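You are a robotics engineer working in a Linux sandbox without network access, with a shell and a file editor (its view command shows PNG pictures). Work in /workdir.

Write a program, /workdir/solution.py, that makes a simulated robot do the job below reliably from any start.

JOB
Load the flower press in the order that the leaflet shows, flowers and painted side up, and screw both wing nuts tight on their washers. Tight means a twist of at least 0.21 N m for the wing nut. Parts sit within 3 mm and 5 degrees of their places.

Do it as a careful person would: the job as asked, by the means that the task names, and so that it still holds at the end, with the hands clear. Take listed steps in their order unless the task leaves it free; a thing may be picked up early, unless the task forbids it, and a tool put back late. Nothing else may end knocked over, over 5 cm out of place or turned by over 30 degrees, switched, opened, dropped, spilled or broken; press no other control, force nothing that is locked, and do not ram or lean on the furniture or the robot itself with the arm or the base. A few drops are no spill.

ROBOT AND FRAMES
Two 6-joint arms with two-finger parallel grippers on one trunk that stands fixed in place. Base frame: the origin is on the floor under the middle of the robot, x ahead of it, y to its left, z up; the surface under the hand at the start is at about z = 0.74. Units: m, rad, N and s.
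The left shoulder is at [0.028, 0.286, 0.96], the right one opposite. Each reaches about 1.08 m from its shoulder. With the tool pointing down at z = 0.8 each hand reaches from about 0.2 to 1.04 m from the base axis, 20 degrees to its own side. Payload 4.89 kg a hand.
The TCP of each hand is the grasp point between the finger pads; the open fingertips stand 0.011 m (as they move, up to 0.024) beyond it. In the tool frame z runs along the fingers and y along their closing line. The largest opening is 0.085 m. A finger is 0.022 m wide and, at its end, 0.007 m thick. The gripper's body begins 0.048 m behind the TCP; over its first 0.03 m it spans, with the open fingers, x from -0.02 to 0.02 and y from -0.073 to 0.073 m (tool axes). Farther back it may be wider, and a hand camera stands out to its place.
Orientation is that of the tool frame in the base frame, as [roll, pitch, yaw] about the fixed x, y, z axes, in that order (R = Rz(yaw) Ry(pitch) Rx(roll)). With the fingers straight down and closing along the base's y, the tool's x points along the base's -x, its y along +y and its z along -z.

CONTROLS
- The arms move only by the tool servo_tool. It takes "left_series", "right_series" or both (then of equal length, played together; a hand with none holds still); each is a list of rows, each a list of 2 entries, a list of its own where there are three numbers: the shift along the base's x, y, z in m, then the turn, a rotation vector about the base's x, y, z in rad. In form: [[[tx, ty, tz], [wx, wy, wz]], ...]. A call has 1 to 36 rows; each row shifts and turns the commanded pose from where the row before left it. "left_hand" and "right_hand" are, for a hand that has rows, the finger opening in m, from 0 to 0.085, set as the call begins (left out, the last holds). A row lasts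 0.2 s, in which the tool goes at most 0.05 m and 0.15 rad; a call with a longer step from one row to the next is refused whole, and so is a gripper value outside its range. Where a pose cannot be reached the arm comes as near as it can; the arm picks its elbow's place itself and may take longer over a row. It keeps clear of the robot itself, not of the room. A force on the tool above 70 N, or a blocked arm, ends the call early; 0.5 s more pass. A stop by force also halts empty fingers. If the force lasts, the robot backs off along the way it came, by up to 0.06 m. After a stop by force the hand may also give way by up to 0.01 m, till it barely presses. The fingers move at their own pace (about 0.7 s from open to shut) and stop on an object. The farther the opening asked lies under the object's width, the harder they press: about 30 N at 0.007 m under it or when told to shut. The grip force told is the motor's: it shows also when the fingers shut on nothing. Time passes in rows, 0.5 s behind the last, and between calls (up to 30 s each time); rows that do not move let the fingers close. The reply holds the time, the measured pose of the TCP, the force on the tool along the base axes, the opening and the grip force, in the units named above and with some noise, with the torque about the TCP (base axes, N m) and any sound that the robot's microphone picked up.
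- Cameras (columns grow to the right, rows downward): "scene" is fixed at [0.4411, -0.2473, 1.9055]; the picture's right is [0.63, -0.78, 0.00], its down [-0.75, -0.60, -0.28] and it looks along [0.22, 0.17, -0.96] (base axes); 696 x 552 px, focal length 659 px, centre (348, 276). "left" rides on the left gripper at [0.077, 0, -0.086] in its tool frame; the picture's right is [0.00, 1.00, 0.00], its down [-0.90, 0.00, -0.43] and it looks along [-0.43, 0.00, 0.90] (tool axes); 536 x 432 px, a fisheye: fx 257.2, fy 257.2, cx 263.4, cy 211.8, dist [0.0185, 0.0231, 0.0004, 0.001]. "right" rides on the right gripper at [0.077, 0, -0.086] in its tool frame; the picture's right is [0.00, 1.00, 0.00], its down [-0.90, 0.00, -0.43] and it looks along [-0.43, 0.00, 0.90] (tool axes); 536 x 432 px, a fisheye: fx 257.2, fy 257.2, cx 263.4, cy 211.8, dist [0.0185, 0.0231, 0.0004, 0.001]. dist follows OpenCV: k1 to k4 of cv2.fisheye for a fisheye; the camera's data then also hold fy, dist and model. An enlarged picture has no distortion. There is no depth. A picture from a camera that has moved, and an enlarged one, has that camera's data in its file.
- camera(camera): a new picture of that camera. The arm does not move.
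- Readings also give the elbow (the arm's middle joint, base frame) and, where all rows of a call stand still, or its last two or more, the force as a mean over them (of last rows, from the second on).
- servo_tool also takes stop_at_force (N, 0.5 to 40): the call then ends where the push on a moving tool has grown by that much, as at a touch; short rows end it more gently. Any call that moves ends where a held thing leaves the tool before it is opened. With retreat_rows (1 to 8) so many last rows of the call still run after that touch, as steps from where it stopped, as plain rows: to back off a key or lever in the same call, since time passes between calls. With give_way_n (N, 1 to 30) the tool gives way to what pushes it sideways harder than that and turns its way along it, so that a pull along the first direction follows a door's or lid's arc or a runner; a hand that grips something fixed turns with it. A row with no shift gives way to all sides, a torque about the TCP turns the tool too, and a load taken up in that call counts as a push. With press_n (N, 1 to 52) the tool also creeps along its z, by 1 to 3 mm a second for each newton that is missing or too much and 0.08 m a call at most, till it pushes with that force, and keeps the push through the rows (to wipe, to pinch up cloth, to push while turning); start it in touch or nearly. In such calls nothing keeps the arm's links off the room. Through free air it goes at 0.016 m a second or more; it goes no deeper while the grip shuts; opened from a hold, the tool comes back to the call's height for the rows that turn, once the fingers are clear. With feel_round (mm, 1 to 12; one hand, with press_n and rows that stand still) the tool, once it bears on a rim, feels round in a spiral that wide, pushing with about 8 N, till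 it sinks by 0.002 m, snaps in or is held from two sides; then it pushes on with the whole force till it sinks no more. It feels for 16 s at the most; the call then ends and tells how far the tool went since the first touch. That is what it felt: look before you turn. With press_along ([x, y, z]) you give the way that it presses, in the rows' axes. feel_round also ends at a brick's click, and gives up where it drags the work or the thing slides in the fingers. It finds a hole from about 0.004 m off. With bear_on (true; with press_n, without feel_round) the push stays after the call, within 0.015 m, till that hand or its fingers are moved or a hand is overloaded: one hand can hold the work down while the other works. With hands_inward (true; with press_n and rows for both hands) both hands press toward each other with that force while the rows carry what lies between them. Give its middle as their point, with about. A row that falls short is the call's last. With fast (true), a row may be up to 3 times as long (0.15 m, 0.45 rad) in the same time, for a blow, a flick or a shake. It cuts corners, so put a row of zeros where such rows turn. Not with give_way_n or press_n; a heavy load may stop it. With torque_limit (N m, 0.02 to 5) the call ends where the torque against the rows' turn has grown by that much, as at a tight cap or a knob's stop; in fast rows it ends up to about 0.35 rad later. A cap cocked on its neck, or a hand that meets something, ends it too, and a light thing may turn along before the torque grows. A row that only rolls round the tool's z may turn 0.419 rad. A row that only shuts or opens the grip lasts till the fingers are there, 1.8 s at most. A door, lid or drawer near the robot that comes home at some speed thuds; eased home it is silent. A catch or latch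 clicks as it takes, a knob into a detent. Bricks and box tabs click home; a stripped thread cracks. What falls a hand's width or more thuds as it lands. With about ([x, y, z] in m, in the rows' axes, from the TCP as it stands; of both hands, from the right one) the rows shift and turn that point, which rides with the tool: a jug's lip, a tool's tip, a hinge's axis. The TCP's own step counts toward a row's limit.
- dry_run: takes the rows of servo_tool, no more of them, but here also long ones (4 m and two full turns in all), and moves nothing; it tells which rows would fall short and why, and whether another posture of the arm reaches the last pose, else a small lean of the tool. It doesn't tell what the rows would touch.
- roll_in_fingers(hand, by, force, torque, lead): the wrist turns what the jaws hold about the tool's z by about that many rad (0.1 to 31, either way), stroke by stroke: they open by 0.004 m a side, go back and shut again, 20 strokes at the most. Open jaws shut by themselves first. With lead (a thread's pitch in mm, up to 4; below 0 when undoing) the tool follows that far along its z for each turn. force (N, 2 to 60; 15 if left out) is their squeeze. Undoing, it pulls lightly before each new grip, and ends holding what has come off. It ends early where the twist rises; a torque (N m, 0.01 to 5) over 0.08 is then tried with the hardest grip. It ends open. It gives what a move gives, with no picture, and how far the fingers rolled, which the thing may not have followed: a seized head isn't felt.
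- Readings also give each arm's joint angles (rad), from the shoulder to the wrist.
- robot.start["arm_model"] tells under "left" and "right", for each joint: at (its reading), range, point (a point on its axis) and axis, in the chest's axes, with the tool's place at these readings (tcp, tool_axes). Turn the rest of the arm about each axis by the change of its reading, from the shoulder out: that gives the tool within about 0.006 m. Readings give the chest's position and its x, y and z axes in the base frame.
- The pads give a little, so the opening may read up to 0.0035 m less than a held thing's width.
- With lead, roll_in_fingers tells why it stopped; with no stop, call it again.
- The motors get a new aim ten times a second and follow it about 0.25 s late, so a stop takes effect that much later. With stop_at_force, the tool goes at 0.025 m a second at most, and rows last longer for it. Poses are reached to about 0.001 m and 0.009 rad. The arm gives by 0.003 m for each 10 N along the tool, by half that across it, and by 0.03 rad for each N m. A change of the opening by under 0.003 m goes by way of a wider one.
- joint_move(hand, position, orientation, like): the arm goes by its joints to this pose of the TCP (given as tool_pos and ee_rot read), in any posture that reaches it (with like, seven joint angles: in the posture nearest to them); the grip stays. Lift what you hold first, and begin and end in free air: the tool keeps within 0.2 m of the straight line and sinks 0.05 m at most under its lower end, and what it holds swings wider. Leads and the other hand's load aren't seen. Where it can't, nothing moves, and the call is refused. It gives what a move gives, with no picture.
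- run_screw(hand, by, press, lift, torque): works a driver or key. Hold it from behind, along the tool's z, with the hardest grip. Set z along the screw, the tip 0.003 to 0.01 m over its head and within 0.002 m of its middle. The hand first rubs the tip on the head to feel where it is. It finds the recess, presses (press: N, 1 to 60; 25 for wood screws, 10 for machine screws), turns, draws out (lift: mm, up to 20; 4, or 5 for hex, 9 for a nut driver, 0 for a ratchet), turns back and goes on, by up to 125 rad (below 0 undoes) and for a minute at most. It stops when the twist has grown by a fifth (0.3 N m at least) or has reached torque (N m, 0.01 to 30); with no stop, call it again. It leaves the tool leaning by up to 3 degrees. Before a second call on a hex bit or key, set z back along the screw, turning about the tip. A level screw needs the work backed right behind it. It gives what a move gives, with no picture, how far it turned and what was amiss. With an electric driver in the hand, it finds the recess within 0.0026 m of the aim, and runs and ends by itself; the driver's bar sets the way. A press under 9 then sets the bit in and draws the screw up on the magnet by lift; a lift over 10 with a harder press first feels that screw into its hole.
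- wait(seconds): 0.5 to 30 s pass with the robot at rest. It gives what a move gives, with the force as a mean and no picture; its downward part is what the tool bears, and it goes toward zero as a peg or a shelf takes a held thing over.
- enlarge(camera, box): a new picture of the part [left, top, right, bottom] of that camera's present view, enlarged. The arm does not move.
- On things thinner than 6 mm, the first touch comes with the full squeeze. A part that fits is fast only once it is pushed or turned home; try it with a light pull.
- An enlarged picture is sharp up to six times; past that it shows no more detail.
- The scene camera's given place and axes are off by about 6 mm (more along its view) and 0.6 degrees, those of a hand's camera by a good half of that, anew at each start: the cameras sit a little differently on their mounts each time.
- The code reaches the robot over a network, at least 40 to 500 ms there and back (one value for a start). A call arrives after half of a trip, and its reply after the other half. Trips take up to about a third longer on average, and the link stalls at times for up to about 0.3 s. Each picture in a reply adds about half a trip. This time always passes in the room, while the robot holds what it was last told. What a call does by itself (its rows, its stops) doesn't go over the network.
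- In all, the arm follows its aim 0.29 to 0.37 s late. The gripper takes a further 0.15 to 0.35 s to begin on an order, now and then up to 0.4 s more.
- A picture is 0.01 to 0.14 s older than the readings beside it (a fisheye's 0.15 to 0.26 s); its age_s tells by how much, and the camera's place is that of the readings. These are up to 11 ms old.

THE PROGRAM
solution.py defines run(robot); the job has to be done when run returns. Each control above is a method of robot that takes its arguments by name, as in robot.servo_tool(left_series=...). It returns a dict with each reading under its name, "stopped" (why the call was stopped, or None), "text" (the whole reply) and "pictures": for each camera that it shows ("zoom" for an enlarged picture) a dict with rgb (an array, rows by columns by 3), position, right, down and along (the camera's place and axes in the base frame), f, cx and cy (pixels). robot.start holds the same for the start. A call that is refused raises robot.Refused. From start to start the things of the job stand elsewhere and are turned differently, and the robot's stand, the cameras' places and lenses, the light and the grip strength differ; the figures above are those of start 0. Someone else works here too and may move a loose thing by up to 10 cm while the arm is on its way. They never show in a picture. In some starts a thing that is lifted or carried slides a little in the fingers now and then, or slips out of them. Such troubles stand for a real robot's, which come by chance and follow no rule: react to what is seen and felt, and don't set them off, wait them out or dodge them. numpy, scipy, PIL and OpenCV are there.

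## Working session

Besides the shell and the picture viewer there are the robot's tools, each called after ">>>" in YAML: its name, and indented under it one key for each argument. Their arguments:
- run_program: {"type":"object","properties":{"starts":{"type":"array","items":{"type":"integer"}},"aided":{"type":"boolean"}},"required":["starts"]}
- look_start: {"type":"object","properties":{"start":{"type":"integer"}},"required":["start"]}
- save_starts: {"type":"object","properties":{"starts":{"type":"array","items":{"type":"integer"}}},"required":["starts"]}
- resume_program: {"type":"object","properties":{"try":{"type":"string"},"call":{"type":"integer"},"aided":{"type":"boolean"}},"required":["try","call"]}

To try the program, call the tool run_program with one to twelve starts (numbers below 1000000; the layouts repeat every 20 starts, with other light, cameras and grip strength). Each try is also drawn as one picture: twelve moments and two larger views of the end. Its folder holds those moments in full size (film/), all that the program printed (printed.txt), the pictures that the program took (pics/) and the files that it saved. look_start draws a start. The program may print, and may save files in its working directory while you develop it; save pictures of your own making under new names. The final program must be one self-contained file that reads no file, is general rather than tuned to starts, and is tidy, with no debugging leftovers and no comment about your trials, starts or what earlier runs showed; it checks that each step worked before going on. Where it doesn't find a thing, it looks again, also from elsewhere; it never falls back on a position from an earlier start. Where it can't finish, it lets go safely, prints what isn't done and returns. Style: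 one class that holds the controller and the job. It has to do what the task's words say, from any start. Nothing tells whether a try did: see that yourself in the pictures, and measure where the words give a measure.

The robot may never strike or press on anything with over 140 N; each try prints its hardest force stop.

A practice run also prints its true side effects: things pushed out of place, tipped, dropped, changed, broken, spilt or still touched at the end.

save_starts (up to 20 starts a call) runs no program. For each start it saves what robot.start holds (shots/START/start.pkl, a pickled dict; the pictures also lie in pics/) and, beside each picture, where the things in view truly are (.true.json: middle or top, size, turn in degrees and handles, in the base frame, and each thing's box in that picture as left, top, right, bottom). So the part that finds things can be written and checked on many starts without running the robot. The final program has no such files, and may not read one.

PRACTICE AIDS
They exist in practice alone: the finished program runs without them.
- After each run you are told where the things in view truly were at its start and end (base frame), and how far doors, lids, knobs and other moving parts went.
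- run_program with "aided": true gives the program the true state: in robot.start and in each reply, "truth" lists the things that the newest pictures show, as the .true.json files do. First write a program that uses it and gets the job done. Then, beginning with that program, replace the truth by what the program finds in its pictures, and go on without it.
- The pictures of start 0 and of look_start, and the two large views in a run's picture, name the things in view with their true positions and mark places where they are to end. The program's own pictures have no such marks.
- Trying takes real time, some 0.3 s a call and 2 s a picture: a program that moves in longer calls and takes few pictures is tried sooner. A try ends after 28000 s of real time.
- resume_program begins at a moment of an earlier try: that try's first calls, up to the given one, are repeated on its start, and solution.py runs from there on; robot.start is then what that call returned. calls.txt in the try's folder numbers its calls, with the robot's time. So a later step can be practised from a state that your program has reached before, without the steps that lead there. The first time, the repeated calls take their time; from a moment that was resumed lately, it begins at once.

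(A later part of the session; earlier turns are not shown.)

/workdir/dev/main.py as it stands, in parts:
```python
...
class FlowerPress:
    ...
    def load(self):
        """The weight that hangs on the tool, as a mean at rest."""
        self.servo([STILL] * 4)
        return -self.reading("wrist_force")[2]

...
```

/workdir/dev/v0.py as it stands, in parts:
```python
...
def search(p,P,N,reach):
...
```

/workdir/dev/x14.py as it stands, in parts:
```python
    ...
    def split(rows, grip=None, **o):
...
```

>>> run_program:
  starts: [240,241,242,243,244,245,246,247,248,249,250,251]

```text
start 240: the program ran to its end; ended at 1000 s after 506 calls; force stops 0; side effects: none; picture: runs/036_start240/film.png
truly, at the start (base frame, m): flower press base middle [0.777, -0.057, 0.77], turned 37.0 degrees; corrugated spacer middle [0.726, 0.104, 0.764], turned -3.0 degrees; flower blotter middle [0.73, 0.182, 0.763], turned -3.0 degrees; pink blotter middle [0.719, -0.217, 0.763], turned -2.0 degrees; corrugated spacer middle [0.716, -0.295, 0.764], turned -2.0 degrees; flower blotter middle [0.71, -0.45, 0.763], turned -2.0 degrees; pink blotter middle [0.739, 0.338, 0.763], turned -3.0 degrees; corrugated spacer middle [0.735, 0.26, 0.764], turned -3.0 degrees; press top board middle [0.713, -0.373, 0.767], turned -2.0 degrees; washer middle [0.609, 0.128, 0.762], turned -93.0 degrees; washer middle [0.6, -0.229, 0.762], turned -92.0 degrees; wing nut middle [0.741, 0.455, 0.749], turned -106.0 degrees; wing nut middle [0.768, -0.567, 0.749], turned -155.0 degrees; blotter tray middle [0.711, 0.222, 0.753], turned -93.0 degrees; spacer tray middle [0.692, -0.333, 0.753], turned -92.0 degrees
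truly, at the end (base frame, m): flower press base middle [0.785, -0.057, 0.77], turned 46.0 degrees; corrugated spacer middle [0.784, -0.058, 0.767], turned 46.0 degrees; pink blotter middle [0.785, -0.058, 0.772], turned 46.0 degrees; corrugated spacer middle [0.785, -0.058, 0.775], turned 46.0 degrees; corrugated spacer middle [0.785, -0.057, 0.759], turned 46.0 degrees; press top board middle [0.785, -0.058, 0.781], turned 46.0 degrees; washer middle [0.736, -0.108, 0.786], turned -175.0 degrees; washer middle [0.833, -0.008, 0.786], turned -87.0 degrees; wing nut middle [0.736, -0.108, 0.796], turned -146.0 degrees; wing nut middle [0.833, -0.007, 0.796], turned -139.0 degrees; spacer tray middle [0.692, -0.332, 0.753], turned -92.0 degrees; blotter tray middle [0.711, 0.222, 0.753], turned -93.0 degrees
The press is loaded and both wing nuts are tight.

start 241: the program ran to its end; ended at 804 s after 448 calls; force stops 0; side effects: none; picture: runs/036_start241/film.png
truly, at the start (base frame, m): flower press base middle [0.622, -0.094, 0.77], turned 161.0 degrees; corrugated spacer middle [0.655, 0.136, 0.764], turned 20.0 degrees; flower blotter middle [0.628, 0.21, 0.763], turned 20.0 degrees; pink blotter middle [0.661, -0.268, 0.763], turned -15.0 degrees; corrugated spacer middle [0.641, -0.343, 0.764], turned -15.0 degrees; flower blotter middle [0.601, -0.494, 0.763], turned -15.0 degrees; pink blotter middle [0.575, 0.356, 0.763], turned 20.0 degrees; corrugated spacer middle [0.601, 0.283, 0.764], turned 20.0 degrees; press top board middle [0.621, -0.419, 0.766], turned -15.0 degrees; washer middle [0.538, 0.112, 0.762], turned -70.0 degrees; washer middle [0.543, -0.254, 0.762], turned -105.0 degrees; wing nut middle [0.484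, 0.238, 0.757], turned 89.0 degrees; wing nut middle [0.481, -0.444, 0.757], turned 147.0 degrees; blotter tray middle [0.594, 0.239, 0.753], turned -70.0 degrees; spacer tray middle [0.61, -0.375, 0.753], turned -105.0 degrees
truly, at the end (base frame, m): flower press base middle [0.621, -0.093, 0.77], turned 161.0 degrees; corrugated spacer middle [0.621, -0.093, 0.767], turned -18.0 degrees; flower blotter middle [0.622, -0.093, 0.762], turned -19.0 degrees; pink blotter middle [0.621, -0.094, 0.772], turned -19.0 degrees; corrugated spacer middle [0.62, -0.093, 0.775], turned -19.0 degrees; flower blotter middle [0.62, -0.093, 0.77], turned -18.0 degrees; pink blotter middle [0.622, -0.094, 0.764], turned -19.0 degrees; corrugated spacer middle [0.621, -0.093, 0.759], turned -19.0 degrees; press top board middle [0.62, -0.093, 0.781], turned -19.0 degrees; washer middle [0.555, -0.071, 0.786], turned -67.0 degrees; washer middle [0.687, -0.116, 0.786], turned -116.0 degrees; wing nut middle [0.555, -0.071, 0.796], turned 53.0 degrees; wing nut middle [0.687, -0.116, 0.796], turned 122.0 degrees; spacer tray middle [0.61, -0.375, 0.753], turned -105.0 degrees; blotter tray middle [0.594, 0.239, 0.753], turned -70.0 degrees
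The press is loaded and both wing nuts are tight.

start 242: the program ran to its end; ended at 788 s after 402 calls; force stops 0; side effects: none; picture: runs/036_start242/film.png
truly, at the start (base frame, m): flower press base middle [0.606, -0.099, 0.77], turned -168.0 degrees; corrugated spacer middle [0.654, 0.082, 0.764], turned -8.0 degrees; flower blotter middle [0.665, 0.159, 0.763], turned -8.0 degrees; pink blotter middle [0.674, -0.305, 0.763], turned -1.0 degrees; corrugated spacer middle [0.674, -0.383, 0.764], turned -1.0 degrees; flower blotter middle [0.672, -0.539, 0.763], turned -1.0 degrees; pink blotter middle [0.687, 0.314, 0.763], turned -8.0 degrees; corrugated spacer middle [0.676, 0.236, 0.764], turned -8.0 degrees; press top board middle [0.673, -0.461, 0.767], turned -1.0 degrees; washer middle [0.54, 0.115, 0.762], turned -98.0 degrees; washer middle [0.556, -0.32, 0.762], turned -91.0 degrees; wing nut middle [0.456, -0.016, 0.749], turned -22.0 degrees; wing nut middle [0.739, -0.221, 0.749], turned -142.0 degrees; blotter tray middle [0.649, 0.201, 0.753], turned -98.0 degrees; spacer tray middle [0.651, -0.421, 0.753], turned -91.0 degrees
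truly, at the end (base frame, m): flower press base middle [0.606, -0.1, 0.77], turned -168.0 degrees; corrugated spacer middle [0.606, -0.1, 0.767], turned 11.0 degrees; flower blotter middle [0.606, -0.099, 0.762], turned 11.0 degrees; pink blotter middle [0.605, -0.1, 0.772], turned 12.0 degrees; corrugated spacer middle [0.606, -0.1, 0.775], turned 12.0 degrees; flower blotter middle [0.606, -0.099, 0.77], turned 12.0 degrees; pink blotter middle [0.606, -0.099, 0.764], turned 12.0 degrees; corrugated spacer middle [0.605, -0.1, 0.759], turned 12.0 degrees; press top board middle [0.605, -0.1, 0.781], turned 12.0 degrees; washer middle [0.537, -0.114, 0.786], turned -109.0 degrees; washer middle [0.674, -0.086, 0.786], turned -92.0 degrees; wing nut middle [0.675, -0.085, 0.796], turned -39.0 degrees; wing nut middle [0.538, -0.114, 0.796], turned -179.0 degrees; spacer tray middle [0.651, -0.421, 0.753], turned -91.0 degrees; blotter tray middle [0.649, 0.201, 0.753], turned -98.0 degrees
The press is loaded and both wing nuts are tight.

start 243: the program ran to its end; ended at 918 s after 476 calls; force stops 0; side effects: none; picture: runs/036_start243/film.png
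truly, at the start (base frame, m): flower press base middle [0.71, -0.023, 0.77], turned 156.0 degrees; corrugated spacer middle [0.672, 0.15, 0.764], turned 7.0 degrees; flower blotter middle [0.662, 0.228, 0.763], turned 7.0 degrees; pink blotter middle [0.71, -0.253, 0.763], turned -19.0 degrees; corrugated spacer middle [0.685, -0.326, 0.764], turned -19.0 degrees; flower blotter middle [0.635, -0.474, 0.763], turned -19.0 degrees; pink blotter middle [0.643, 0.382, 0.763], turned 7.0 degrees; corrugated spacer middle [0.653, 0.305, 0.764], turned 7.0 degrees; press top board middle [0.66, -0.4, 0.767], turned -19.0 degrees; washer middle [0.553, 0.153, 0.762], turned -83.0 degrees; washer middle [0.593, -0.231, 0.762], turned -109.0 degrees; wing nut middle [0.543, -0.093, 0.749], turned -100.0 degrees; wing nut middle [0.515, 0.05, 0.749], turned -170.0 degrees; spacer tray middle [0.652, -0.356, 0.753], turned -109.0 degrees; blotter tray middle [0.636, 0.264, 0.753], turned -83.0 degrees; flower press leaflet middle [0.959, -0.136, 0.873], turned -89.0 degrees
truly, at the end (base frame, m): flower press base middle [0.709, -0.024, 0.77], turned 157.0 degrees; corrugated spacer middle [0.709, -0.024, 0.767], turned -23.0 degrees; flower blotter middle [0.709, -0.024, 0.762], turned -23.0 degrees; pink blotter middle [0.709, -0.024, 0.772], turned -24.0 degrees; corrugated spacer middle [0.709, -0.025, 0.775], turned -23.0 degrees; flower blotter middle [0.709, -0.023, 0.77], turned -23.0 degrees; pink blotter middle [0.709, -0.024, 0.764], turned -23.0 degrees; corrugated spacer middle [0.709, -0.024, 0.759], turned -23.0 degrees; press top board middle [0.709, -0.024, 0.781], turned -23.0 degrees; washer middle [0.645, 0.003, 0.786], turned -72.0 degrees; washer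 middle [0.774, -0.052, 0.786], turned -109.0 degrees; wing nut middle [0.645, 0.003, 0.796], turned -135.0 degrees; wing nut middle [0.774, -0.052, 0.796], turned 158.0 degrees; spacer tray middle [0.652, -0.356, 0.753], turned -109.0 degrees; blotter tray middle [0.636, 0.264, 0.753], turned -83.0 degrees
The press is loaded and both wing nuts are tight.

start 244: the program ran to its end; ended at 876 s after 481 calls; force stops 0; side effects: none; picture: runs/036_start244/film.png
truly, at the start (base frame, m): flower press base middle [0.658, 0.087, 0.77], turned 165.0 degrees; corrugated spacer middle [0.664, 0.235, 0.764], turned -7.0 degrees; flower blotter middle [0.674, 0.312, 0.763], turned -7.0 degrees; pink blotter middle [0.632, -0.092, 0.763], turned 17.0 degrees; corrugated spacer middle [0.655, -0.166, 0.764], turned 17.0 degrees; flower blotter middle [0.702, -0.315, 0.763], turned 17.0 degrees; pink blotter middle [0.693, 0.467, 0.763], turned -7.0 degrees; corrugated spacer middle [0.683, 0.39, 0.764], turned -7.0 degrees; press top board middle [0.679, -0.241, 0.767], turned 17.0 degrees; washer middle [0.549, 0.266, 0.762], turned -97.0 degrees; washer middle [0.524, -0.143, 0.762], turned -73.0 degrees; wing nut middle [0.542, 0.304, 0.757], turned 143.0 degrees; wing nut middle [0.566, -0.269, 0.757], turned -37.0 degrees; blotter tray middle [0.657, 0.354, 0.753], turned -97.0 degrees; spacer tray middle [0.646, -0.21, 0.753], turned -73.0 degrees; flower press leaflet middle [0.969, 0.156, 0.873], turned -88.0 degrees
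truly, at the end (base frame, m): flower press base middle [0.652, 0.077, 0.77], turned 152.0 degrees; corrugated spacer middle [0.651, 0.077, 0.767], turned -28.0 degrees; flower blotter middle [0.653, 0.077, 0.762], turned -28.0 degrees; pink blotter middle [0.652, 0.077, 0.772], turned -27.0 degrees; corrugated spacer middle [0.652, 0.076, 0.775], turned -28.0 degrees; flower blotter middle [0.651, 0.078, 0.77], turned -28.0 degrees; pink blotter middle [0.652, 0.077, 0.764], turned -28.0 degrees; corrugated spacer middle [0.652, 0.078, 0.759], turned -28.0 degrees; press top board middle [0.652, 0.077, 0.781], turned -28.0 degrees; washer middle [0.713, 0.044, 0.786], turned -110.0 degrees; washer middle [0.59, 0.11, 0.786], turned -77.0 degrees; wing nut middle [0.714, 0.044, 0.796], turned 100.0 degrees; wing nut middle [0.59, 0.11, 0.796], turned -85.0 degrees; blotter tray middle [0.657, 0.354, 0.753], turned -97.0 degrees; spacer tray middle [0.646, -0.21, 0.753], turned -73.0 degrees
The press is loaded and both wing nuts are tight.

start 245: the program ran to its end; ended at 1001 s after 455 calls; force stops 0; side effects: none; picture: runs/036_start245/film.png
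truly, at the start (base frame, m): flower press base middle [0.575, -0.084, 0.77], turned -174.0 degrees; corrugated spacer middle [0.627, 0.167, 0.764], turned -3.0 degrees; flower blotter middle [0.632, 0.245, 0.763], turned -3.0 degrees; pink blotter middle [0.655, -0.245, 0.763], turned -10.0 degrees; corrugated spacer middle [0.641, -0.321, 0.764], turned -10.0 degrees; flower blotter middle [0.614, -0.475, 0.763], turned -10.0 degrees; pink blotter middle [0.641, 0.4, 0.763], turned -3.0 degrees; corrugated spacer middle [0.636, 0.323, 0.764], turned -3.0 degrees; press top board middle [0.627, -0.398, 0.767], turned -10.0 degrees; washer middle [0.51, 0.191, 0.762], turned -93.0 degrees; washer middle [0.536, -0.24, 0.762], turned -100.0 degrees; wing nut middle [0.424, 0.202, 0.749], turned 117.0 degrees; wing nut middle [0.423, -0.277, 0.749], turned 111.0 degrees; blotter tray middle [0.612, 0.285, 0.753], turned -93.0 degrees; spacer tray middle [0.613, -0.356, 0.753], turned -100.0 degrees; flower press leaflet middle [0.909, 0.028, 0.873], turned -95.0 degrees
truly, at the end (base frame, m): flower press base middle [0.574, -0.086, 0.77], turned -175.0 degrees; corrugated spacer middle [0.573, -0.085, 0.767], turned 5.0 degrees; flower blotter middle [0.573, -0.086, 0.762], turned 5.0 degrees; pink blotter middle [0.573, -0.086, 0.772], turned 6.0 degrees; corrugated spacer middle [0.574, -0.086, 0.775], turned 6.0 degrees; flower blotter middle [0.573, -0.086, 0.77], turned 5.0 degrees; pink blotter middle [0.573, -0.086, 0.764], turned 5.0 degrees; corrugated spacer middle [0.573, -0.086, 0.759], turned 5.0 degrees; press top board middle [0.574, -0.086, 0.781], turned 6.0 degrees; washer middle [0.504, -0.093, 0.786], turned -98.0 degrees; washer middle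 [0.643, -0.079, 0.786], turned -110.0 degrees; wing nut middle [0.504, -0.092, 0.796], turned 77.0 degrees; wing nut middle [0.643, -0.079, 0.796], turned 80.0 degrees; spacer tray middle [0.613, -0.356, 0.753], turned -100.0 degrees; blotter tray middle [0.612, 0.285, 0.753], turned -93.0 degrees
The press is loaded and both wing nuts are tight.

start 246: the program ran to its end; ended at 886 s after 452 calls; force stops 0; side effects: none; picture: runs/036_start246/film.png
truly, at the start (base frame, m): flower press base middle [0.761, -0.079, 0.77], turned 165.0 degrees; corrugated spacer middle [0.741, 0.128, 0.764], turned 9.0 degrees; flower blotter middle [0.729, 0.205, 0.763], turned 9.0 degrees; pink blotter middle [0.749, -0.263, 0.763], turned -6.0 degrees; corrugated spacer middle [0.741, -0.34, 0.764], turned -6.0 degrees; flower blotter middle [0.726, -0.496, 0.763], turned -6.0 degrees; pink blotter middle [0.704, 0.359, 0.763], turned 9.0 degrees; corrugated spacer middle [0.716, 0.282, 0.764], turned 9.0 degrees; press top board middle [0.734, -0.418, 0.767], turned -6.0 degrees; washer middle [0.622, 0.126, 0.762], turned -81.0 degrees; washer middle [0.63, -0.268, 0.762], turned -96.0 degrees; wing nut middle [0.563, -0.009, 0.749], turned 157.0 degrees; wing nut middle [0.564, -0.141, 0.749], turned -29.0 degrees; blotter tray middle [0.701, 0.24, 0.753], turned -81.0 degrees; spacer tray middle [0.716, -0.377, 0.753], turned -96.0 degrees; flower press leaflet middle [1.001, -0.016, 0.873], turned -97.0 degrees
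truly, at the end (base frame, m): flower press base middle [0.759, -0.078, 0.77], turned 163.0 degrees; corrugated spacer middle [0.759, -0.079, 0.767], turned -16.0 degrees; flower blotter middle [0.759, -0.077, 0.762], turned -16.0 degrees; pink blotter middle [0.759, -0.077, 0.772], turned -17.0 degrees; corrugated spacer middle [0.759, -0.078, 0.775], turned -16.0 degrees; flower blotter middle [0.759, -0.079, 0.77], turned -16.0 degrees; pink blotter middle [0.759, -0.079, 0.764], turned -16.0 degrees; corrugated spacer middle [0.76, -0.078, 0.759], turned -17.0 degrees; press top board middle [0.759, -0.079, 0.781], turned -16.0 degrees; washer middle [0.692, -0.058, 0.786], turned -72.0 degrees; washer middle [0.826, -0.098, 0.786], turned -106.0 degrees; wing nut middle [0.692, -0.058, 0.796], turned 100.0 degrees; wing nut middle [0.826, -0.098, 0.796], turned -61.0 degrees; spacer tray middle [0.716, -0.377, 0.753], turned -96.0 degrees; blotter tray middle [0.701, 0.24, 0.753], turned -81.0 degrees
The press is loaded and both wing nuts are tight.

start 247: the program ran to its end; ended at 757 s after 419 calls; force stops 0; side effects: none; picture: runs/036_start247/film.png
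truly, at the start (base frame, m): flower press base middle [0.651, 0.041, 0.77], turned 36.0 degrees; corrugated spacer middle [0.642, 0.217, 0.764], turned -1.0 degrees; flower blotter middle [0.644, 0.295, 0.763], turned -1.0 degrees; pink blotter middle [0.661, -0.221, 0.763], turned 2.0 degrees; corrugated spacer middle [0.663, -0.299, 0.764], turned 2.0 degrees; flower blotter middle [0.667, -0.455, 0.763], turned 2.0 degrees; pink blotter middle [0.647, 0.451, 0.763], turned -1.0 degrees; corrugated spacer middle [0.646, 0.373, 0.764], turned -1.0 degrees; press top board middle [0.665, -0.377, 0.767], turned 2.0 degrees; washer middle [0.525, 0.236, 0.762], turned -91.0 degrees; washer middle [0.543, -0.241, 0.762], turned -88.0 degrees; wing nut middle [0.442, 0.333, 0.749], turned 151.0 degrees; wing nut middle [0.456, -0.027, 0.749], turned 137.0 degrees; blotter tray middle [0.623, 0.334, 0.753], turned -91.0 degrees; spacer tray middle [0.642, -0.338, 0.753], turned -88.0 degrees; flower press leaflet middle [0.897, 0.075, 0.873], turned -91.0 degrees
truly, at the end (base frame, m): flower press base middle [0.652, 0.042, 0.77], turned 36.0 degrees; corrugated spacer middle [0.652, 0.042, 0.767], turned 36.0 degrees; flower blotter middle [0.652, 0.041, 0.762], turned 36.0 degrees; pink blotter middle [0.652, 0.042, 0.772], turned 36.0 degrees; corrugated spacer middle [0.652, 0.042, 0.775], turned 35.0 degrees; flower blotter middle [0.652, 0.042, 0.77], turned 36.0 degrees; pink blotter middle [0.652, 0.042, 0.764], turned 36.0 degrees; corrugated spacer middle [0.652, 0.042, 0.759], turned 36.0 degrees; press top board middle [0.652, 0.041, 0.781], turned 36.0 degrees; washer middle [0.709, 0.082, 0.786], turned -92.0 degrees; washer middle [0.595, 0.0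, 0.786], turned -88.0 degrees; wing nut middle [0.595, 0.001, 0.796], turned 124.0 degrees; wing nut middle [0.708, 0.083, 0.796], turned 102.0 degrees; blotter tray middle [0.623, 0.334, 0.753], turned -91.0 degrees; spacer tray middle [0.642, -0.338, 0.753], turned -88.0 degrees
The press is loaded and both wing nuts are tight.

start 248: the program ran to its end; ended at 809 s after 428 calls; force stops 0; side effects: none; picture: runs/036_start248/film.png
truly, at the start (base frame, m): flower press base middle [0.763, 0.028, 0.77], turned -71.0 degrees; corrugated spacer middle [0.734, 0.211, 0.764], turned -5.0 degrees; flower blotter middle [0.741, 0.289, 0.763], turned -5.0 degrees; pink blotter middle [0.709, -0.14, 0.763], turned 2.0 degrees; corrugated spacer middle [0.711, -0.218, 0.764], turned 2.0 degrees; flower blotter middle [0.715, -0.374, 0.763], turned 2.0 degrees; pink blotter middle [0.754, 0.444, 0.763], turned -5.0 degrees; corrugated spacer middle [0.747, 0.367, 0.764], turned -5.0 degrees; press top board middle [0.713, -0.296, 0.766], turned 2.0 degrees; washer middle [0.618, 0.238, 0.762], turned -95.0 degrees; washer middle [0.591, -0.16, 0.762], turned -88.0 degrees; wing nut middle [0.655, -0.055, 0.749], turned -156.0 degrees; wing nut middle [0.552, -0.204, 0.749], turned 60.0 degrees; blotter tray middle [0.722, 0.329, 0.753], turned -95.0 degrees; spacer tray middle [0.69, -0.257, 0.753], turned -88.0 degrees
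truly, at the end (base frame, m): flower press base middle [0.764, 0.029, 0.77], turned -72.0 degrees; corrugated spacer middle [0.765, 0.029, 0.767], turned -72.0 degrees; flower blotter middle [0.765, 0.03, 0.762], turned -72.0 degrees; pink blotter middle [0.764, 0.029, 0.772], turned -71.0 degrees; corrugated spacer middle [0.764, 0.029, 0.775], turned -72.0 degrees; flower blotter middle [0.765, 0.029, 0.77], turned -72.0 degrees; pink blotter middle [0.764, 0.029, 0.764], turned -72.0 degrees; corrugated spacer middle [0.765, 0.028, 0.759], turned -72.0 degrees; press top board middle [0.764, 0.03, 0.781], turned -72.0 degrees; washer middle [0.742, 0.095, 0.786], turned -101.0 degrees; washer middle [0.786, -0.037, 0.786], turned -88.0 degrees; wing nut middle [0.786, -0.038, 0.796], turned 167.0 degrees; wing nut middle [0.742, 0.095, 0.796], turned 29.0 degrees; blotter tray middle [0.722, 0.329, 0.753], turned -95.0 degrees; spacer tray middle [0.69, -0.257, 0.753], turned -88.0 degrees
The press is loaded and both wing nuts are tight.

start 249: the program ran to its end; ended at 958 s after 475 calls; force stops 0; side effects: none; picture: runs/036_start249/film.png
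truly, at the start (base frame, m): flower press base middle [0.622, -0.058, 0.77], turned -171.0 degrees; corrugated spacer middle [0.607, 0.086, 0.764], turned -7.0 degrees; flower blotter middle [0.616, 0.163, 0.763], turned -7.0 degrees; pink blotter middle [0.601, -0.263, 0.763], turned 12.0 degrees; corrugated spacer middle [0.618, -0.339, 0.764], turned 12.0 degrees; flower blotter middle [0.651, -0.491, 0.763], turned 12.0 degrees; pink blotter middle [0.633, 0.318, 0.763], turned -7.0 degrees; corrugated spacer middle [0.624, 0.24, 0.764], turned -7.0 degrees; press top board middle [0.635, -0.415, 0.767], turned 12.0 degrees; washer middle [0.491, 0.116, 0.762], turned -97.0 degrees; washer middle [0.49, -0.305, 0.762], turned -78.0 degrees; wing nut middle [0.708, 0.406, 0.749], turned 23.0 degrees; wing nut middle [0.681, -0.152, 0.749], turned -168.0 degrees; blotter tray middle [0.598, 0.204, 0.753], turned -97.0 degrees; spacer tray middle [0.605, -0.382, 0.753], turned -78.0 degrees
truly, at the end (base frame, m): flower press base middle [0.623, -0.056, 0.77], turned -173.0 degrees; corrugated spacer middle [0.623, -0.057, 0.767], turned 7.0 degrees; flower blotter middle [0.622, -0.056, 0.762], turned 7.0 degrees; pink blotter middle [0.622, -0.056, 0.772], turned 7.0 degrees; corrugated spacer middle [0.622, -0.056, 0.775], turned 7.0 degrees; flower blotter middle [0.622, -0.057, 0.77], turned 7.0 degrees; pink blotter middle [0.623, -0.057, 0.764], turned 7.0 degrees; corrugated spacer middle [0.623, -0.057, 0.759], turned 7.0 degrees; press top board middle [0.623, -0.057, 0.781], turned 7.0 degrees; washer middle [0.553, -0.065, 0.786], turned -106.0 degrees; washer middle [0.692, -0.048, 0.786], turned -69.0 degrees; wing nut middle [0.553, -0.065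, 0.796], turned -18.0 degrees; wing nut middle [0.692, -0.048, 0.796], turned 160.0 degrees; spacer tray middle [0.605, -0.382, 0.753], turned -78.0 degrees; blotter tray middle [0.598, 0.203, 0.753], turned -96.0 degrees
The press is loaded and both wing nuts are tight.

start 250: the program ran to its end; ended at 886 s after 442 calls; force stops 0; side effects: none; picture: runs/036_start250/film.png
truly, at the start (base frame, m): flower press base middle [0.573, -0.051, 0.77], turned -87.0 degrees; corrugated spacer middle [0.608, 0.132, 0.764], turned 8.0 degrees; flower blotter middle [0.597, 0.209, 0.763], turned 8.0 degrees; pink blotter middle [0.562, -0.213, 0.763], turned 1.0 degrees; corrugated spacer middle [0.563, -0.291, 0.764], turned 1.0 degrees; flower blotter middle [0.565, -0.447, 0.763], turned 1.0 degrees; pink blotter middle [0.574, 0.364, 0.763], turned 8.0 degrees; corrugated spacer middle [0.585, 0.286, 0.764], turned 8.0 degrees; press top board middle [0.564, -0.369, 0.767], turned 1.0 degrees; washer middle [0.489, 0.132, 0.762], turned -82.0 degrees; washer middle [0.444, -0.232, 0.762], turned -89.0 degrees; wing nut middle [0.469, -0.011, 0.749], turned -130.0 degrees; wing nut middle [0.609, -0.553, 0.749], turned 81.0 degrees; spacer tray middle [0.542, -0.33, 0.753], turned -89.0 degrees; blotter tray middle [0.569, 0.245, 0.753], turned -82.0 degrees; flower press leaflet middle [0.87, -0.01, 0.873], turned -101.0 degrees
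truly, at the end (base frame, m): flower press base middle [0.574, -0.053, 0.77], turned -88.0 degrees; corrugated spacer middle [0.574, -0.053, 0.767], turned -88.0 degrees; flower blotter middle [0.574, -0.054, 0.762], turned -88.0 degrees; pink blotter middle [0.574, -0.053, 0.772], turned -88.0 degrees; corrugated spacer middle [0.574, -0.054, 0.775], turned -88.0 degrees; flower blotter middle [0.575, -0.053, 0.77], turned -88.0 degrees; pink blotter middle [0.574, -0.053, 0.764], turned -89.0 degrees; corrugated spacer middle [0.575, -0.053, 0.759], turned -88.0 degrees; press top board middle [0.575, -0.053, 0.781], turned -88.0 degrees; washer middle [0.576, -0.123, 0.786], turned -76.0 degrees; washer middle [0.572, 0.016, 0.786], turned -89.0 degrees; wing nut middle [0.572, 0.016, 0.796], turned -159.0 degrees; wing nut middle [0.577, -0.123, 0.796], turned 95.0 degrees; spacer tray middle [0.542, -0.33, 0.753], turned -89.0 degrees; blotter tray middle [0.569, 0.245, 0.753], turned -82.0 degrees
The press is loaded and both wing nuts are tight.

start 251: the program ran to its end; ended at 829 s after 422 calls; force stops 0; side effects: none; picture: runs/036_start251/film.png
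truly, at the start (base frame, m): flower press base middle [0.43, -0.117, 0.77], turned -79.0 degrees; corrugated spacer middle [0.61, 0.07, 0.764], turned 10.0 degrees; flower blotter middle [0.597, 0.147, 0.763], turned 10.0 degrees; pink blotter middle [0.549, -0.345, 0.763], turned 13.0 degrees; corrugated spacer middle [0.566, -0.421, 0.764], turned 13.0 degrees; flower blotter middle [0.601, -0.573, 0.763], turned 13.0 degrees; pink blotter middle [0.571, 0.301, 0.763], turned 10.0 degrees; corrugated spacer middle [0.584, 0.224, 0.764], turned 10.0 degrees; press top board middle [0.584, -0.497, 0.767], turned 13.0 degrees; washer middle [0.491, 0.067, 0.762], turned -80.0 degrees; washer middle [0.438, -0.388, 0.762], turned -77.0 degrees; wing nut middle [0.658, -0.163, 0.749], turned 38.0 degrees; wing nut middle [0.632, -0.227, 0.749], turned -63.0 degrees; spacer tray middle [0.554, -0.464, 0.753], turned -77.0 degrees; blotter tray middle [0.569, 0.182, 0.753], turned -80.0 degrees; flower press leaflet middle [0.847, -0.191, 0.873], turned -90.0 degrees
truly, at the end (base frame, m): flower press base middle [0.43, -0.115, 0.77], turned -82.0 degrees; corrugated spacer middle [0.43, -0.114, 0.767], turned -83.0 degrees; flower blotter middle [0.43, -0.115, 0.762], turned -82.0 degrees; pink blotter middle [0.43, -0.115, 0.772], turned -82.0 degrees; corrugated spacer middle [0.431, -0.115, 0.775], turned -82.0 degrees; flower blotter middle [0.43, -0.114, 0.77], turned -83.0 degrees; pink blotter middle [0.43, -0.114, 0.764], turned -83.0 degrees; corrugated spacer middle [0.431, -0.114, 0.759], turned -82.0 degrees; press top board middle [0.43, -0.115, 0.781], turned -82.0 degrees; washer middle [0.439, -0.183, 0.786], turned -76.0 degrees; washer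 middle [0.421, -0.046, 0.786], turned -67.0 degrees; wing nut middle [0.421, -0.045, 0.796], turned 5.0 degrees; wing nut middle [0.44, -0.184, 0.796], turned -96.0 degrees; spacer tray middle [0.554, -0.464, 0.753], turned -77.0 degrees; blotter tray middle [0.569, 0.182, 0.753], turned -80.0 degrees
The press is loaded and both wing nuts are tight.
```

```bash
cd /workdir; cp dev/main.py dev/main_v12.py; for s in $(seq 240 251); do echo "== $s"; awk '/STEP/{st=$0; sub(/.*STEP/,"",st)} /SETBACK/{x=$0; sub(/.*SETBACK/,"",x); print "   " st ":" x} /TEXT/{x=$0; sub(/.*TEXT/,"",x); print "   " st ":" substr(x,1,70)} /stopped:/&&!/as much as was asked/&&!/torque/{x=$0; sub(/.*stopped:/,"",x); print "   " st ":" substr(x,1,100)} /felt|pull/{x=$0; sub(/.*\] (f|p)/,"",x); print "   " st ": " substr($0,index($0,"]")+2,60)}' runs/036_start$s/log.txt; done
```

```text
== 240
    washer 1: stopped in row 1 (right hand): it sank and bears again, or is held from two sides; the com [0.8305,
    washer 1: felt: short -0.001 [-0.1  0.5] [0.5, -0.7, 0.4]
    setting on wing nut 1: felt: short -0.0007 [-2.5  6.3] [-3.6, -3.0, 5.1]
    setting on wing nut 1: pull 0.1 [0.2, -0.1, -2.2] True
    setting on wing nut 2: the part has slipped out of the fingers
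== 241
    tightening wing nut 2: stopped in row 8 (left hand): the held thing left the tool; the commanded pose is now the  [0.5537,
== 242
    washer 2: stopped in row 1 (left hand): it sank and bears again, or is held from two sides; the comm [0.5387,
    washer 2: felt: short -0.0005 [0.  0.8] [0.6, -0.6, 1.0]
== 243
    tightening wing nut 1: stopped in row 10 (right hand): the held thing left the tool; the commanded pose is now th [0.7746,
== 244
    setting on wing nut 1: stopped in row 1 (left hand): it sank and bears again, or is held from two sides; the comm [0.7246,
    setting on wing nut 1: felt: short 0.0002 [-0.3  0.1] [0.4, 0.1, 0.6]
== 245
    tightening wing nut 1: stopped in row 8 (left hand): the held thing left the tool; the commanded pose is now the  [0.6433,
== 246
== 247
== 248
    tightening wing nut 1: stopped in row 12 (right hand): the held thing left the tool; the commanded pose is now th [0.7856,
== 249
    setting on wing nut 1: stopped in row 1 (right hand): it sank and bears again, or is held from two sides; the com [0.6922,
    setting on wing nut 1: felt: short 0.0 [ 0.7 -0.7] [0.2, -0.1, 1.4]
    tightening wing nut 2: stopped in row 8 (left hand): the held thing left the tool; the commanded pose is now the  [0.5537,
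    tightening wing nut 1: stopped in row 7 (left hand): the held thing left the tool; the commanded pose is now the  [0.6915,
    tightening wing nut 1: stopped in row 12 (left hand): the held thing left the tool; the commanded pose is now the [0.6929,
    tightening wing nut 1: stopped in row 6 (left hand): the held thing left the tool; the commanded pose is now the  [0.6924,
== 250
    tightening wing nut 1: stopped in row 7 (left hand): the held thing left the tool; the commanded pose is now the  [0.5759,
== 251
    setting on wing nut 2: felt: short 0.0007 [-0.8  3.1] [-3.2, 0.6, 5.6]
```

```bash
cd /workdir; for s in 240 244 247; do echo "== $s"; awk '/STEP tightening wing nut 2/{p=1} p' runs/036_start$s/log.txt | grep "STEP\|stroke True\|\] base \[" | cut -c1-150; done
```

```text
== 240
[382 632s v118] STEP tightening wing nut 2
[384 634s v119] base [ 0.7829 -0.0588  0.756 ] 0.8176 support 1.0 3
[418 732s v120] stroke True 0.0011 [0.7354, -0.1101, 0.82] 1.63 -1.64 0.0055 [-3.2, 5.2, 24.2] [0.13, 0.11, 0.07]
[422 751s v120] stroke True 0.0009 [0.7351, -0.1112, 0.8198] 1.62 -1.64 0.0058 [-3.8, 0.3, 22.2] [0.01, 0.1, 0.01]
[426 770s v120] stroke True 0.0004 [0.735, -0.1111, 0.8193] 1.63 -1.65 0.0057 [-3.8, -1.3, 22.8] [-0.01, 0.08, 0.09]
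[431 789s v120] stroke True 0.0003 [0.7357, -0.1108, 0.8192] 1.63 0.47 0.0072 [-0.9, 0.7, 3.5] [0.04, 0.05, 0.15]
[436 799s v120] stroke True 0.0004 [0.7351, -0.1107, 0.8193] 0.67 0.51 0.0057 [-1.0, -0.1, 1.6] [0.02, -0.02, -0.02]
[437 800s v120] STEP tightening wing nut 1
[441 810s v121] base [ 0.7834 -0.0584  0.756 ] 0.8104 support 1.0 3
[482 921s v122] stroke True 0.0009 [0.8323, -0.008, 0.8198] 1.63 -1.64 0.0054 [-4.5, -4.2, 22.3] [-0.08, 0.12, 0.07]
[486 940s v122] stroke True 0.0003 [0.8324, -0.0077, 0.8192] 1.62 -1.65 0.0056 [-4.2, -3.3, 21.6] [-0.11, 0.14, 0.05]
[490 958s v122] stroke True 0.0004 [0.8323, -0.0073, 0.8193] 1.62 0.52 0.0075 [0.0, 0.2, 3.2] [0.04, 0.01, 0.13]
[493 970s v122] stroke True 0.0003 [0.833, -0.0069, 0.8192] 0.73 0.46 0.0089 [-0.4, -0.5, 3.1] [0.0, 0.02, 0.19]
[494 971s v122] STEP checking wing nut 2
[497 976s v123] base [ 0.7855 -0.0573  0.756 ] 0.8 support 1.0 3
[502 992s v124] stroke True 0.0004 [0.7376, -0.1067, 0.8193] 0.6 0.32 0.0092 [0.4, -0.3, 2.7] [-0.04, 0.0, 0.21]
== 244
[361 529s v113] STEP tightening wing nut 2
[363 530s v114] base [0.6574 0.0897 0.756 ] -0.2599 support 1.0 3
[397 633s v115] stroke True 0.001 [0.5908, 0.1082, 0.8199] 1.62 -1.65 0.0057 [-2.7, -0.5, 21.7] [-0.03, 0.06, 0.05]
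[402 652s v115] stroke True 0.0005 [0.5897, 0.1087, 0.8194] 1.63 -1.65 0.0055 [-2.1, -1.6, 22.7] [-0.02, 0.1, 0.02]
[406 671s v115] stroke True 0.0005 [0.5901, 0.1087, 0.8194] 1.62 -1.27 0.0081 [-0.1, 0.2, 0.7] [-0.01, -0.02, 0.13]
[411 686s v115] stroke True 0.0005 [0.5901, 0.1076, 0.8194] -1.03 -1.37 0.006 [-1.3, 0.3, 4.5] [-0.05, 0.05, 0.21]
[412 688s v115] STEP tightening wing nut 1
[415 691s v116] base [0.6582 0.0899 0.756 ] -0.2752 support 0.09 3
[415 691s v116] base [0.6546 0.0816 0.7559] -0.3963 support 1.0 3
[417 692s v117] base [0.6544 0.0816 0.756 ] -0.3971 support 1.0 3
[455 798s v118] stroke True 0.0012 [0.7194, 0.0546, 0.8201] 1.61 -1.65 0.0053 [-4.7, -3.1, 21.4] [-0.12, 0.13, 0.03]
[461 819s v118] stroke True 0.0008 [0.7194, 0.055, 0.8197] 1.61 -1.65 0.0055 [-4.9, -2.9, 22.8] [-0.05, 0.18, 0.01]
[465 839s v118] stroke True 0.0004 [0.7185, 0.055, 0.8193] 1.61 -1.47 0.008 [0.2, -0.6, 1.4] [-0.02, 0.0, 0.17]
[469 848s v118] stroke True 0.0005 [0.7187, 0.0553, 0.8194] -1.23 -1.4 0.0056 [-0.4, -0.2, 2.4] [-0.02, 0.02, -0.03]
[470 850s v118] STEP checking wing nut 2
[473 853s v119] base [0.6543 0.083  0.756 ] -0.3952 support 0.99 3
[477 867s v120] stroke True 0.0006 [0.5898, 0.1105, 0.8195] -1.21 -1.63 0.006 [0.7, 1.9, 2.9] [-0.01, -0.05, 0.25]
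== 247
[317 465s v108] STEP tightening wing nut 2
[319 466s v109] base [0.6505 0.0418 0.756 ] 0.6366 support 1.0 3
[348 557s v110] stroke True 0.0012 [0.594, 0.0001, 0.8201] 1.62 -1.65 0.0056 [-4.6, 2.2, 20.2] [0.08, 0.14, 0.03]
[353 576s v110] stroke True 0.0007 [0.5953, -0.0004, 0.8196] 1.61 -1.65 0.0056 [-5.1, 4.7, 21.0] [0.05, 0.18, 0.03]
[357 595s v110] stroke True 0.0006 [0.5953, -0.0005, 0.8195] 1.62 -0.99 0.006 [-0.7, -0.3, 1.4] [0.0, 0.02, 0.12]
[361 608s v110] stroke True 0.0003 [0.595, -0.0003, 0.8192] -0.85 -1.05 0.0063 [-0.8, -0.1, 1.4] [0.02, 0.02, 0.14]
[362 610s v110] STEP tightening wing nut 1
[365 612s v111] base [0.6517 0.0417 0.756 ] 0.6319 support 1.0 3
[401 721s v112] stroke True 0.0006 [0.7088, 0.0818, 0.8195] -0.75 -1.47 0.0062 [-0.9, 0.0, 0.9] [0.02, 0.01, 0.14]
[406 735s v112] stroke True 0.0004 [0.7083, 0.0818, 0.8193] -1.31 -1.53 0.0068 [0.2, -0.1, 2.4] [0.06, 0.02, 0.15]
[407 737s v112] STEP checking wing nut 2
[410 740s v113] base [0.6511 0.042  0.756 ] 0.6249 support 1.0 3
[415 748s v114] stroke True 0.0002 [0.5952, -0.0, 0.8191] -0.89 -1.1 0.0054 [-0.7, -0.2, 1.0] [0.08, 0.01, 0.11]
```

```bash
cd /workdir; grep -l Traceback runs/0[23]*/log.txt; awk '/STEP setting on wing nut 2/{p=1} p' runs/036_start240/log.txt | grep -v "settled\|as much as\|base \[\|bolt \[" | cut -c1-130 | head -16; python3 - <<'E'
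import re,glob,numpy as np
n=0
for f in sorted(glob.glob('/workdir/runs/0[123]*/log.txt')):
    last=None; n+=1; sm=None
    for l in open(f):
        if 'STEP' in l: st=l.split('STEP')[1].strip()
        m=re.search(r'\] base \[\s*([^\]]*)\] (\S+) support (\S+)',l)
        if m and float(m[3])>.85:
            p=np.array(m[1].split(),float)
            if last is not None and np.hypot(*(p-last)[:2])>.02: print(f.split('/')[3],st,'base jump',np.round(p-last,3))
            last=p
        m=re.search(r'\] grip (\S+) (\S+)',l)
        if m and float(m[1])<.001 and 'nut' in st: print(f.split('/')[3],st,'empty grip')
        if 'no longer' in l: print(f.split('/')[3],st,'no longer')
print(n)
E
```

```text
runs/033_start121/log.txt
[327 542s v97] STEP setting on wing nut 2
[329 545s v98] wing nut []
[332 551s v99] wing nut [([0.738, 0.452, 0.753], 0.0, 1.14), ([0.608, 0.132, 0.753], 0.0, 0.56)]
[334 555s v100] wing nut [([0.741, 0.455, 0.753], 0.0, 1.55)]
[335 555s v101] small wing nut [0.7409 0.4554 0.748 ] 1.296 support 0.92
[340 565s v104] wing nut [([0.741, 0.456, 0.753], 0.0, 1.49)]
[341 565s v105] small wing nut [0.7409 0.4555 0.7483] 1.296 support 0.9
[346 574s v105] take depth -0.0005 along 0 lean 0.0 of -0.0005
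[347 576s v105] grip 0.0001 20.8 [-0.8, 0.3, 1.1] [-1.08  0.   24.83]
[347 576s v105] SETBACK the part has slipped out of the fingers
[352 583s v107] small wing nut [ 0.7395 -0.1132  0.7808] -1.044 support 0.29
[354 588s v108] wing nut [([0.676, 0.476, 0.753], 0.0, 1.31)]
[356 592s v109] wing nut [([0.674, 0.476, 0.753], 0.0, 1.48)]
[357 592s v110] small wing nut [0.6741 0.4759 0.7481] 1.291 support 0.9
[362 602s v113] wing nut [([0.674, 0.476, 0.753], 0.0, 1.33)]
[363 602s v114] small wing nut [0.6741 0.4757 0.7481] 1.289 support 0.92
011_start9 setting on wing nut 1 no longer
011_start9 setting on wing nut 1 empty grip
016_start35 tightening wing nut 1 base jump [-0.024  0.013  0.   ]
020_start50 setting on wing nut 1 empty grip
020_start50 setting on wing nut 1 empty grip
020_start50 setting on wing nut 1 empty grip
020_start50 setting on wing nut 1 empty grip
020_start50 setting on wing nut 1 empty grip
020_start50 setting on wing nut 1 empty grip
020_start56 washer 2 no longer
022_start81 layer 3 pink blotter base jump [ 0.011  0.04  -0.   ]
027_start202 setting on wing nut 1 empty grip
027_start204 washer 2 no longer
027_start210 washer 2 no longer
031_start218 setting on wing nut 1 empty grip
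034_start142 setting on wing nut 2 no longer
034_start142 setting on wing nut 2 no longer
034_start148 setting on wing nut 1 empty grip
036_start240 setting on wing nut 2 empty grip
157
```

```bash
cd /workdir; python3 - <<'E'
import json,glob,numpy as np,re,pickle
st=pickle.load(open('shots/0/start.pkl','rb'))
ax={h:np.add(st['arm_model'][h]['point'][0],st['chest position'])[:2] for h in ('left','right')}
print(ax)
for s in range(20):
    for f in glob.glob(f'shots/{s}/pics/*.true.json'):
        d=json.load(open(f)); d=d if isinstance(d,list) else d.get('things',d)
        b=[t for t in d if 'base' in t['name']]
        if b: break
    if not b: print(s,'-'); continue
    c=np.array(b[0]['centre'][:2]); y=np.radians(b[0]['yaw']); u=np.array([np.cos(y),np.sin(y)])*.07
    r=[[round(float(np.linalg.norm(c+e*u-ax[h])),3) for h in ax] for e in (1,-1)]
    if np.max(r)>.8: print(s,c,b[0]['yaw'],r)
m=[]
for f in sorted(glob.glob('runs/0[23]*/log.txt')):
    for l in open(f):
        if 'STEP' in l: stp=l
        k=re.search(r'\((left|right) hand\).*\[([\d.]+), (\S+), (\S+)\]$',l)
        if k and ('washer' in stp or 'setting' in stp): m.append((round(float(np.linalg.norm(np.array([float(k[2]),float(k[3])])-ax[k[1]])),3),k[4],f.split('/')[1]))
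print(sorted(m)[-6:])
E
```

```text
{'left': array([0.06, 0.42]), 'right': array([ 0.06, -0.42])}
0 [ 0.777 -0.057] 37.0 [[0.887, 0.873], [0.841, 0.735]]
1 [ 0.622 -0.094] 161.0 [[0.698, 0.606], [0.826, 0.698]]
3 [ 0.71  -0.023] 156.0 [[0.718, 0.724], [0.856, 0.803]]
4 [0.658 0.087] 165.0 [[0.617, 0.746], [0.753, 0.826]]
6 [ 0.761 -0.079] 165.0 [[0.795, 0.728], [0.926, 0.834]]
7 [0.651 0.041] 36.0 [[0.73, 0.819], [0.68, 0.68]]
8 [0.763 0.028] -71.0 [[0.858, 0.82], [0.754, 0.853]]
12 [0.749 0.054] 37.0 [[0.812, 0.906], [0.753, 0.766]]
14 [ 0.635 -0.116] -11.0 [[0.846, 0.706], [0.728, 0.598]]
15 [ 0.755 -0.012] -177.0 [[0.762, 0.744], [0.877, 0.869]]
16 [ 0.688 -0.11 ] -78.0 [[0.878, 0.686], [0.768, 0.721]]
17 [0.676 0.022] 150.0 [[0.663, 0.732], [0.803, 0.79]]
19 [0.68  0.012] 148.0 [[0.672, 0.731], [0.812, 0.786]]
[(0.873, '0.816', '034_start140'), (0.873, '0.8178', '020_start40'), (0.874, '0.8173', '027_start200'), (0.874, '0.8188', '030_start120'), (0.876, '0.8096', '030_start120'), (0.876, '0.8191', '030_start120')]
```

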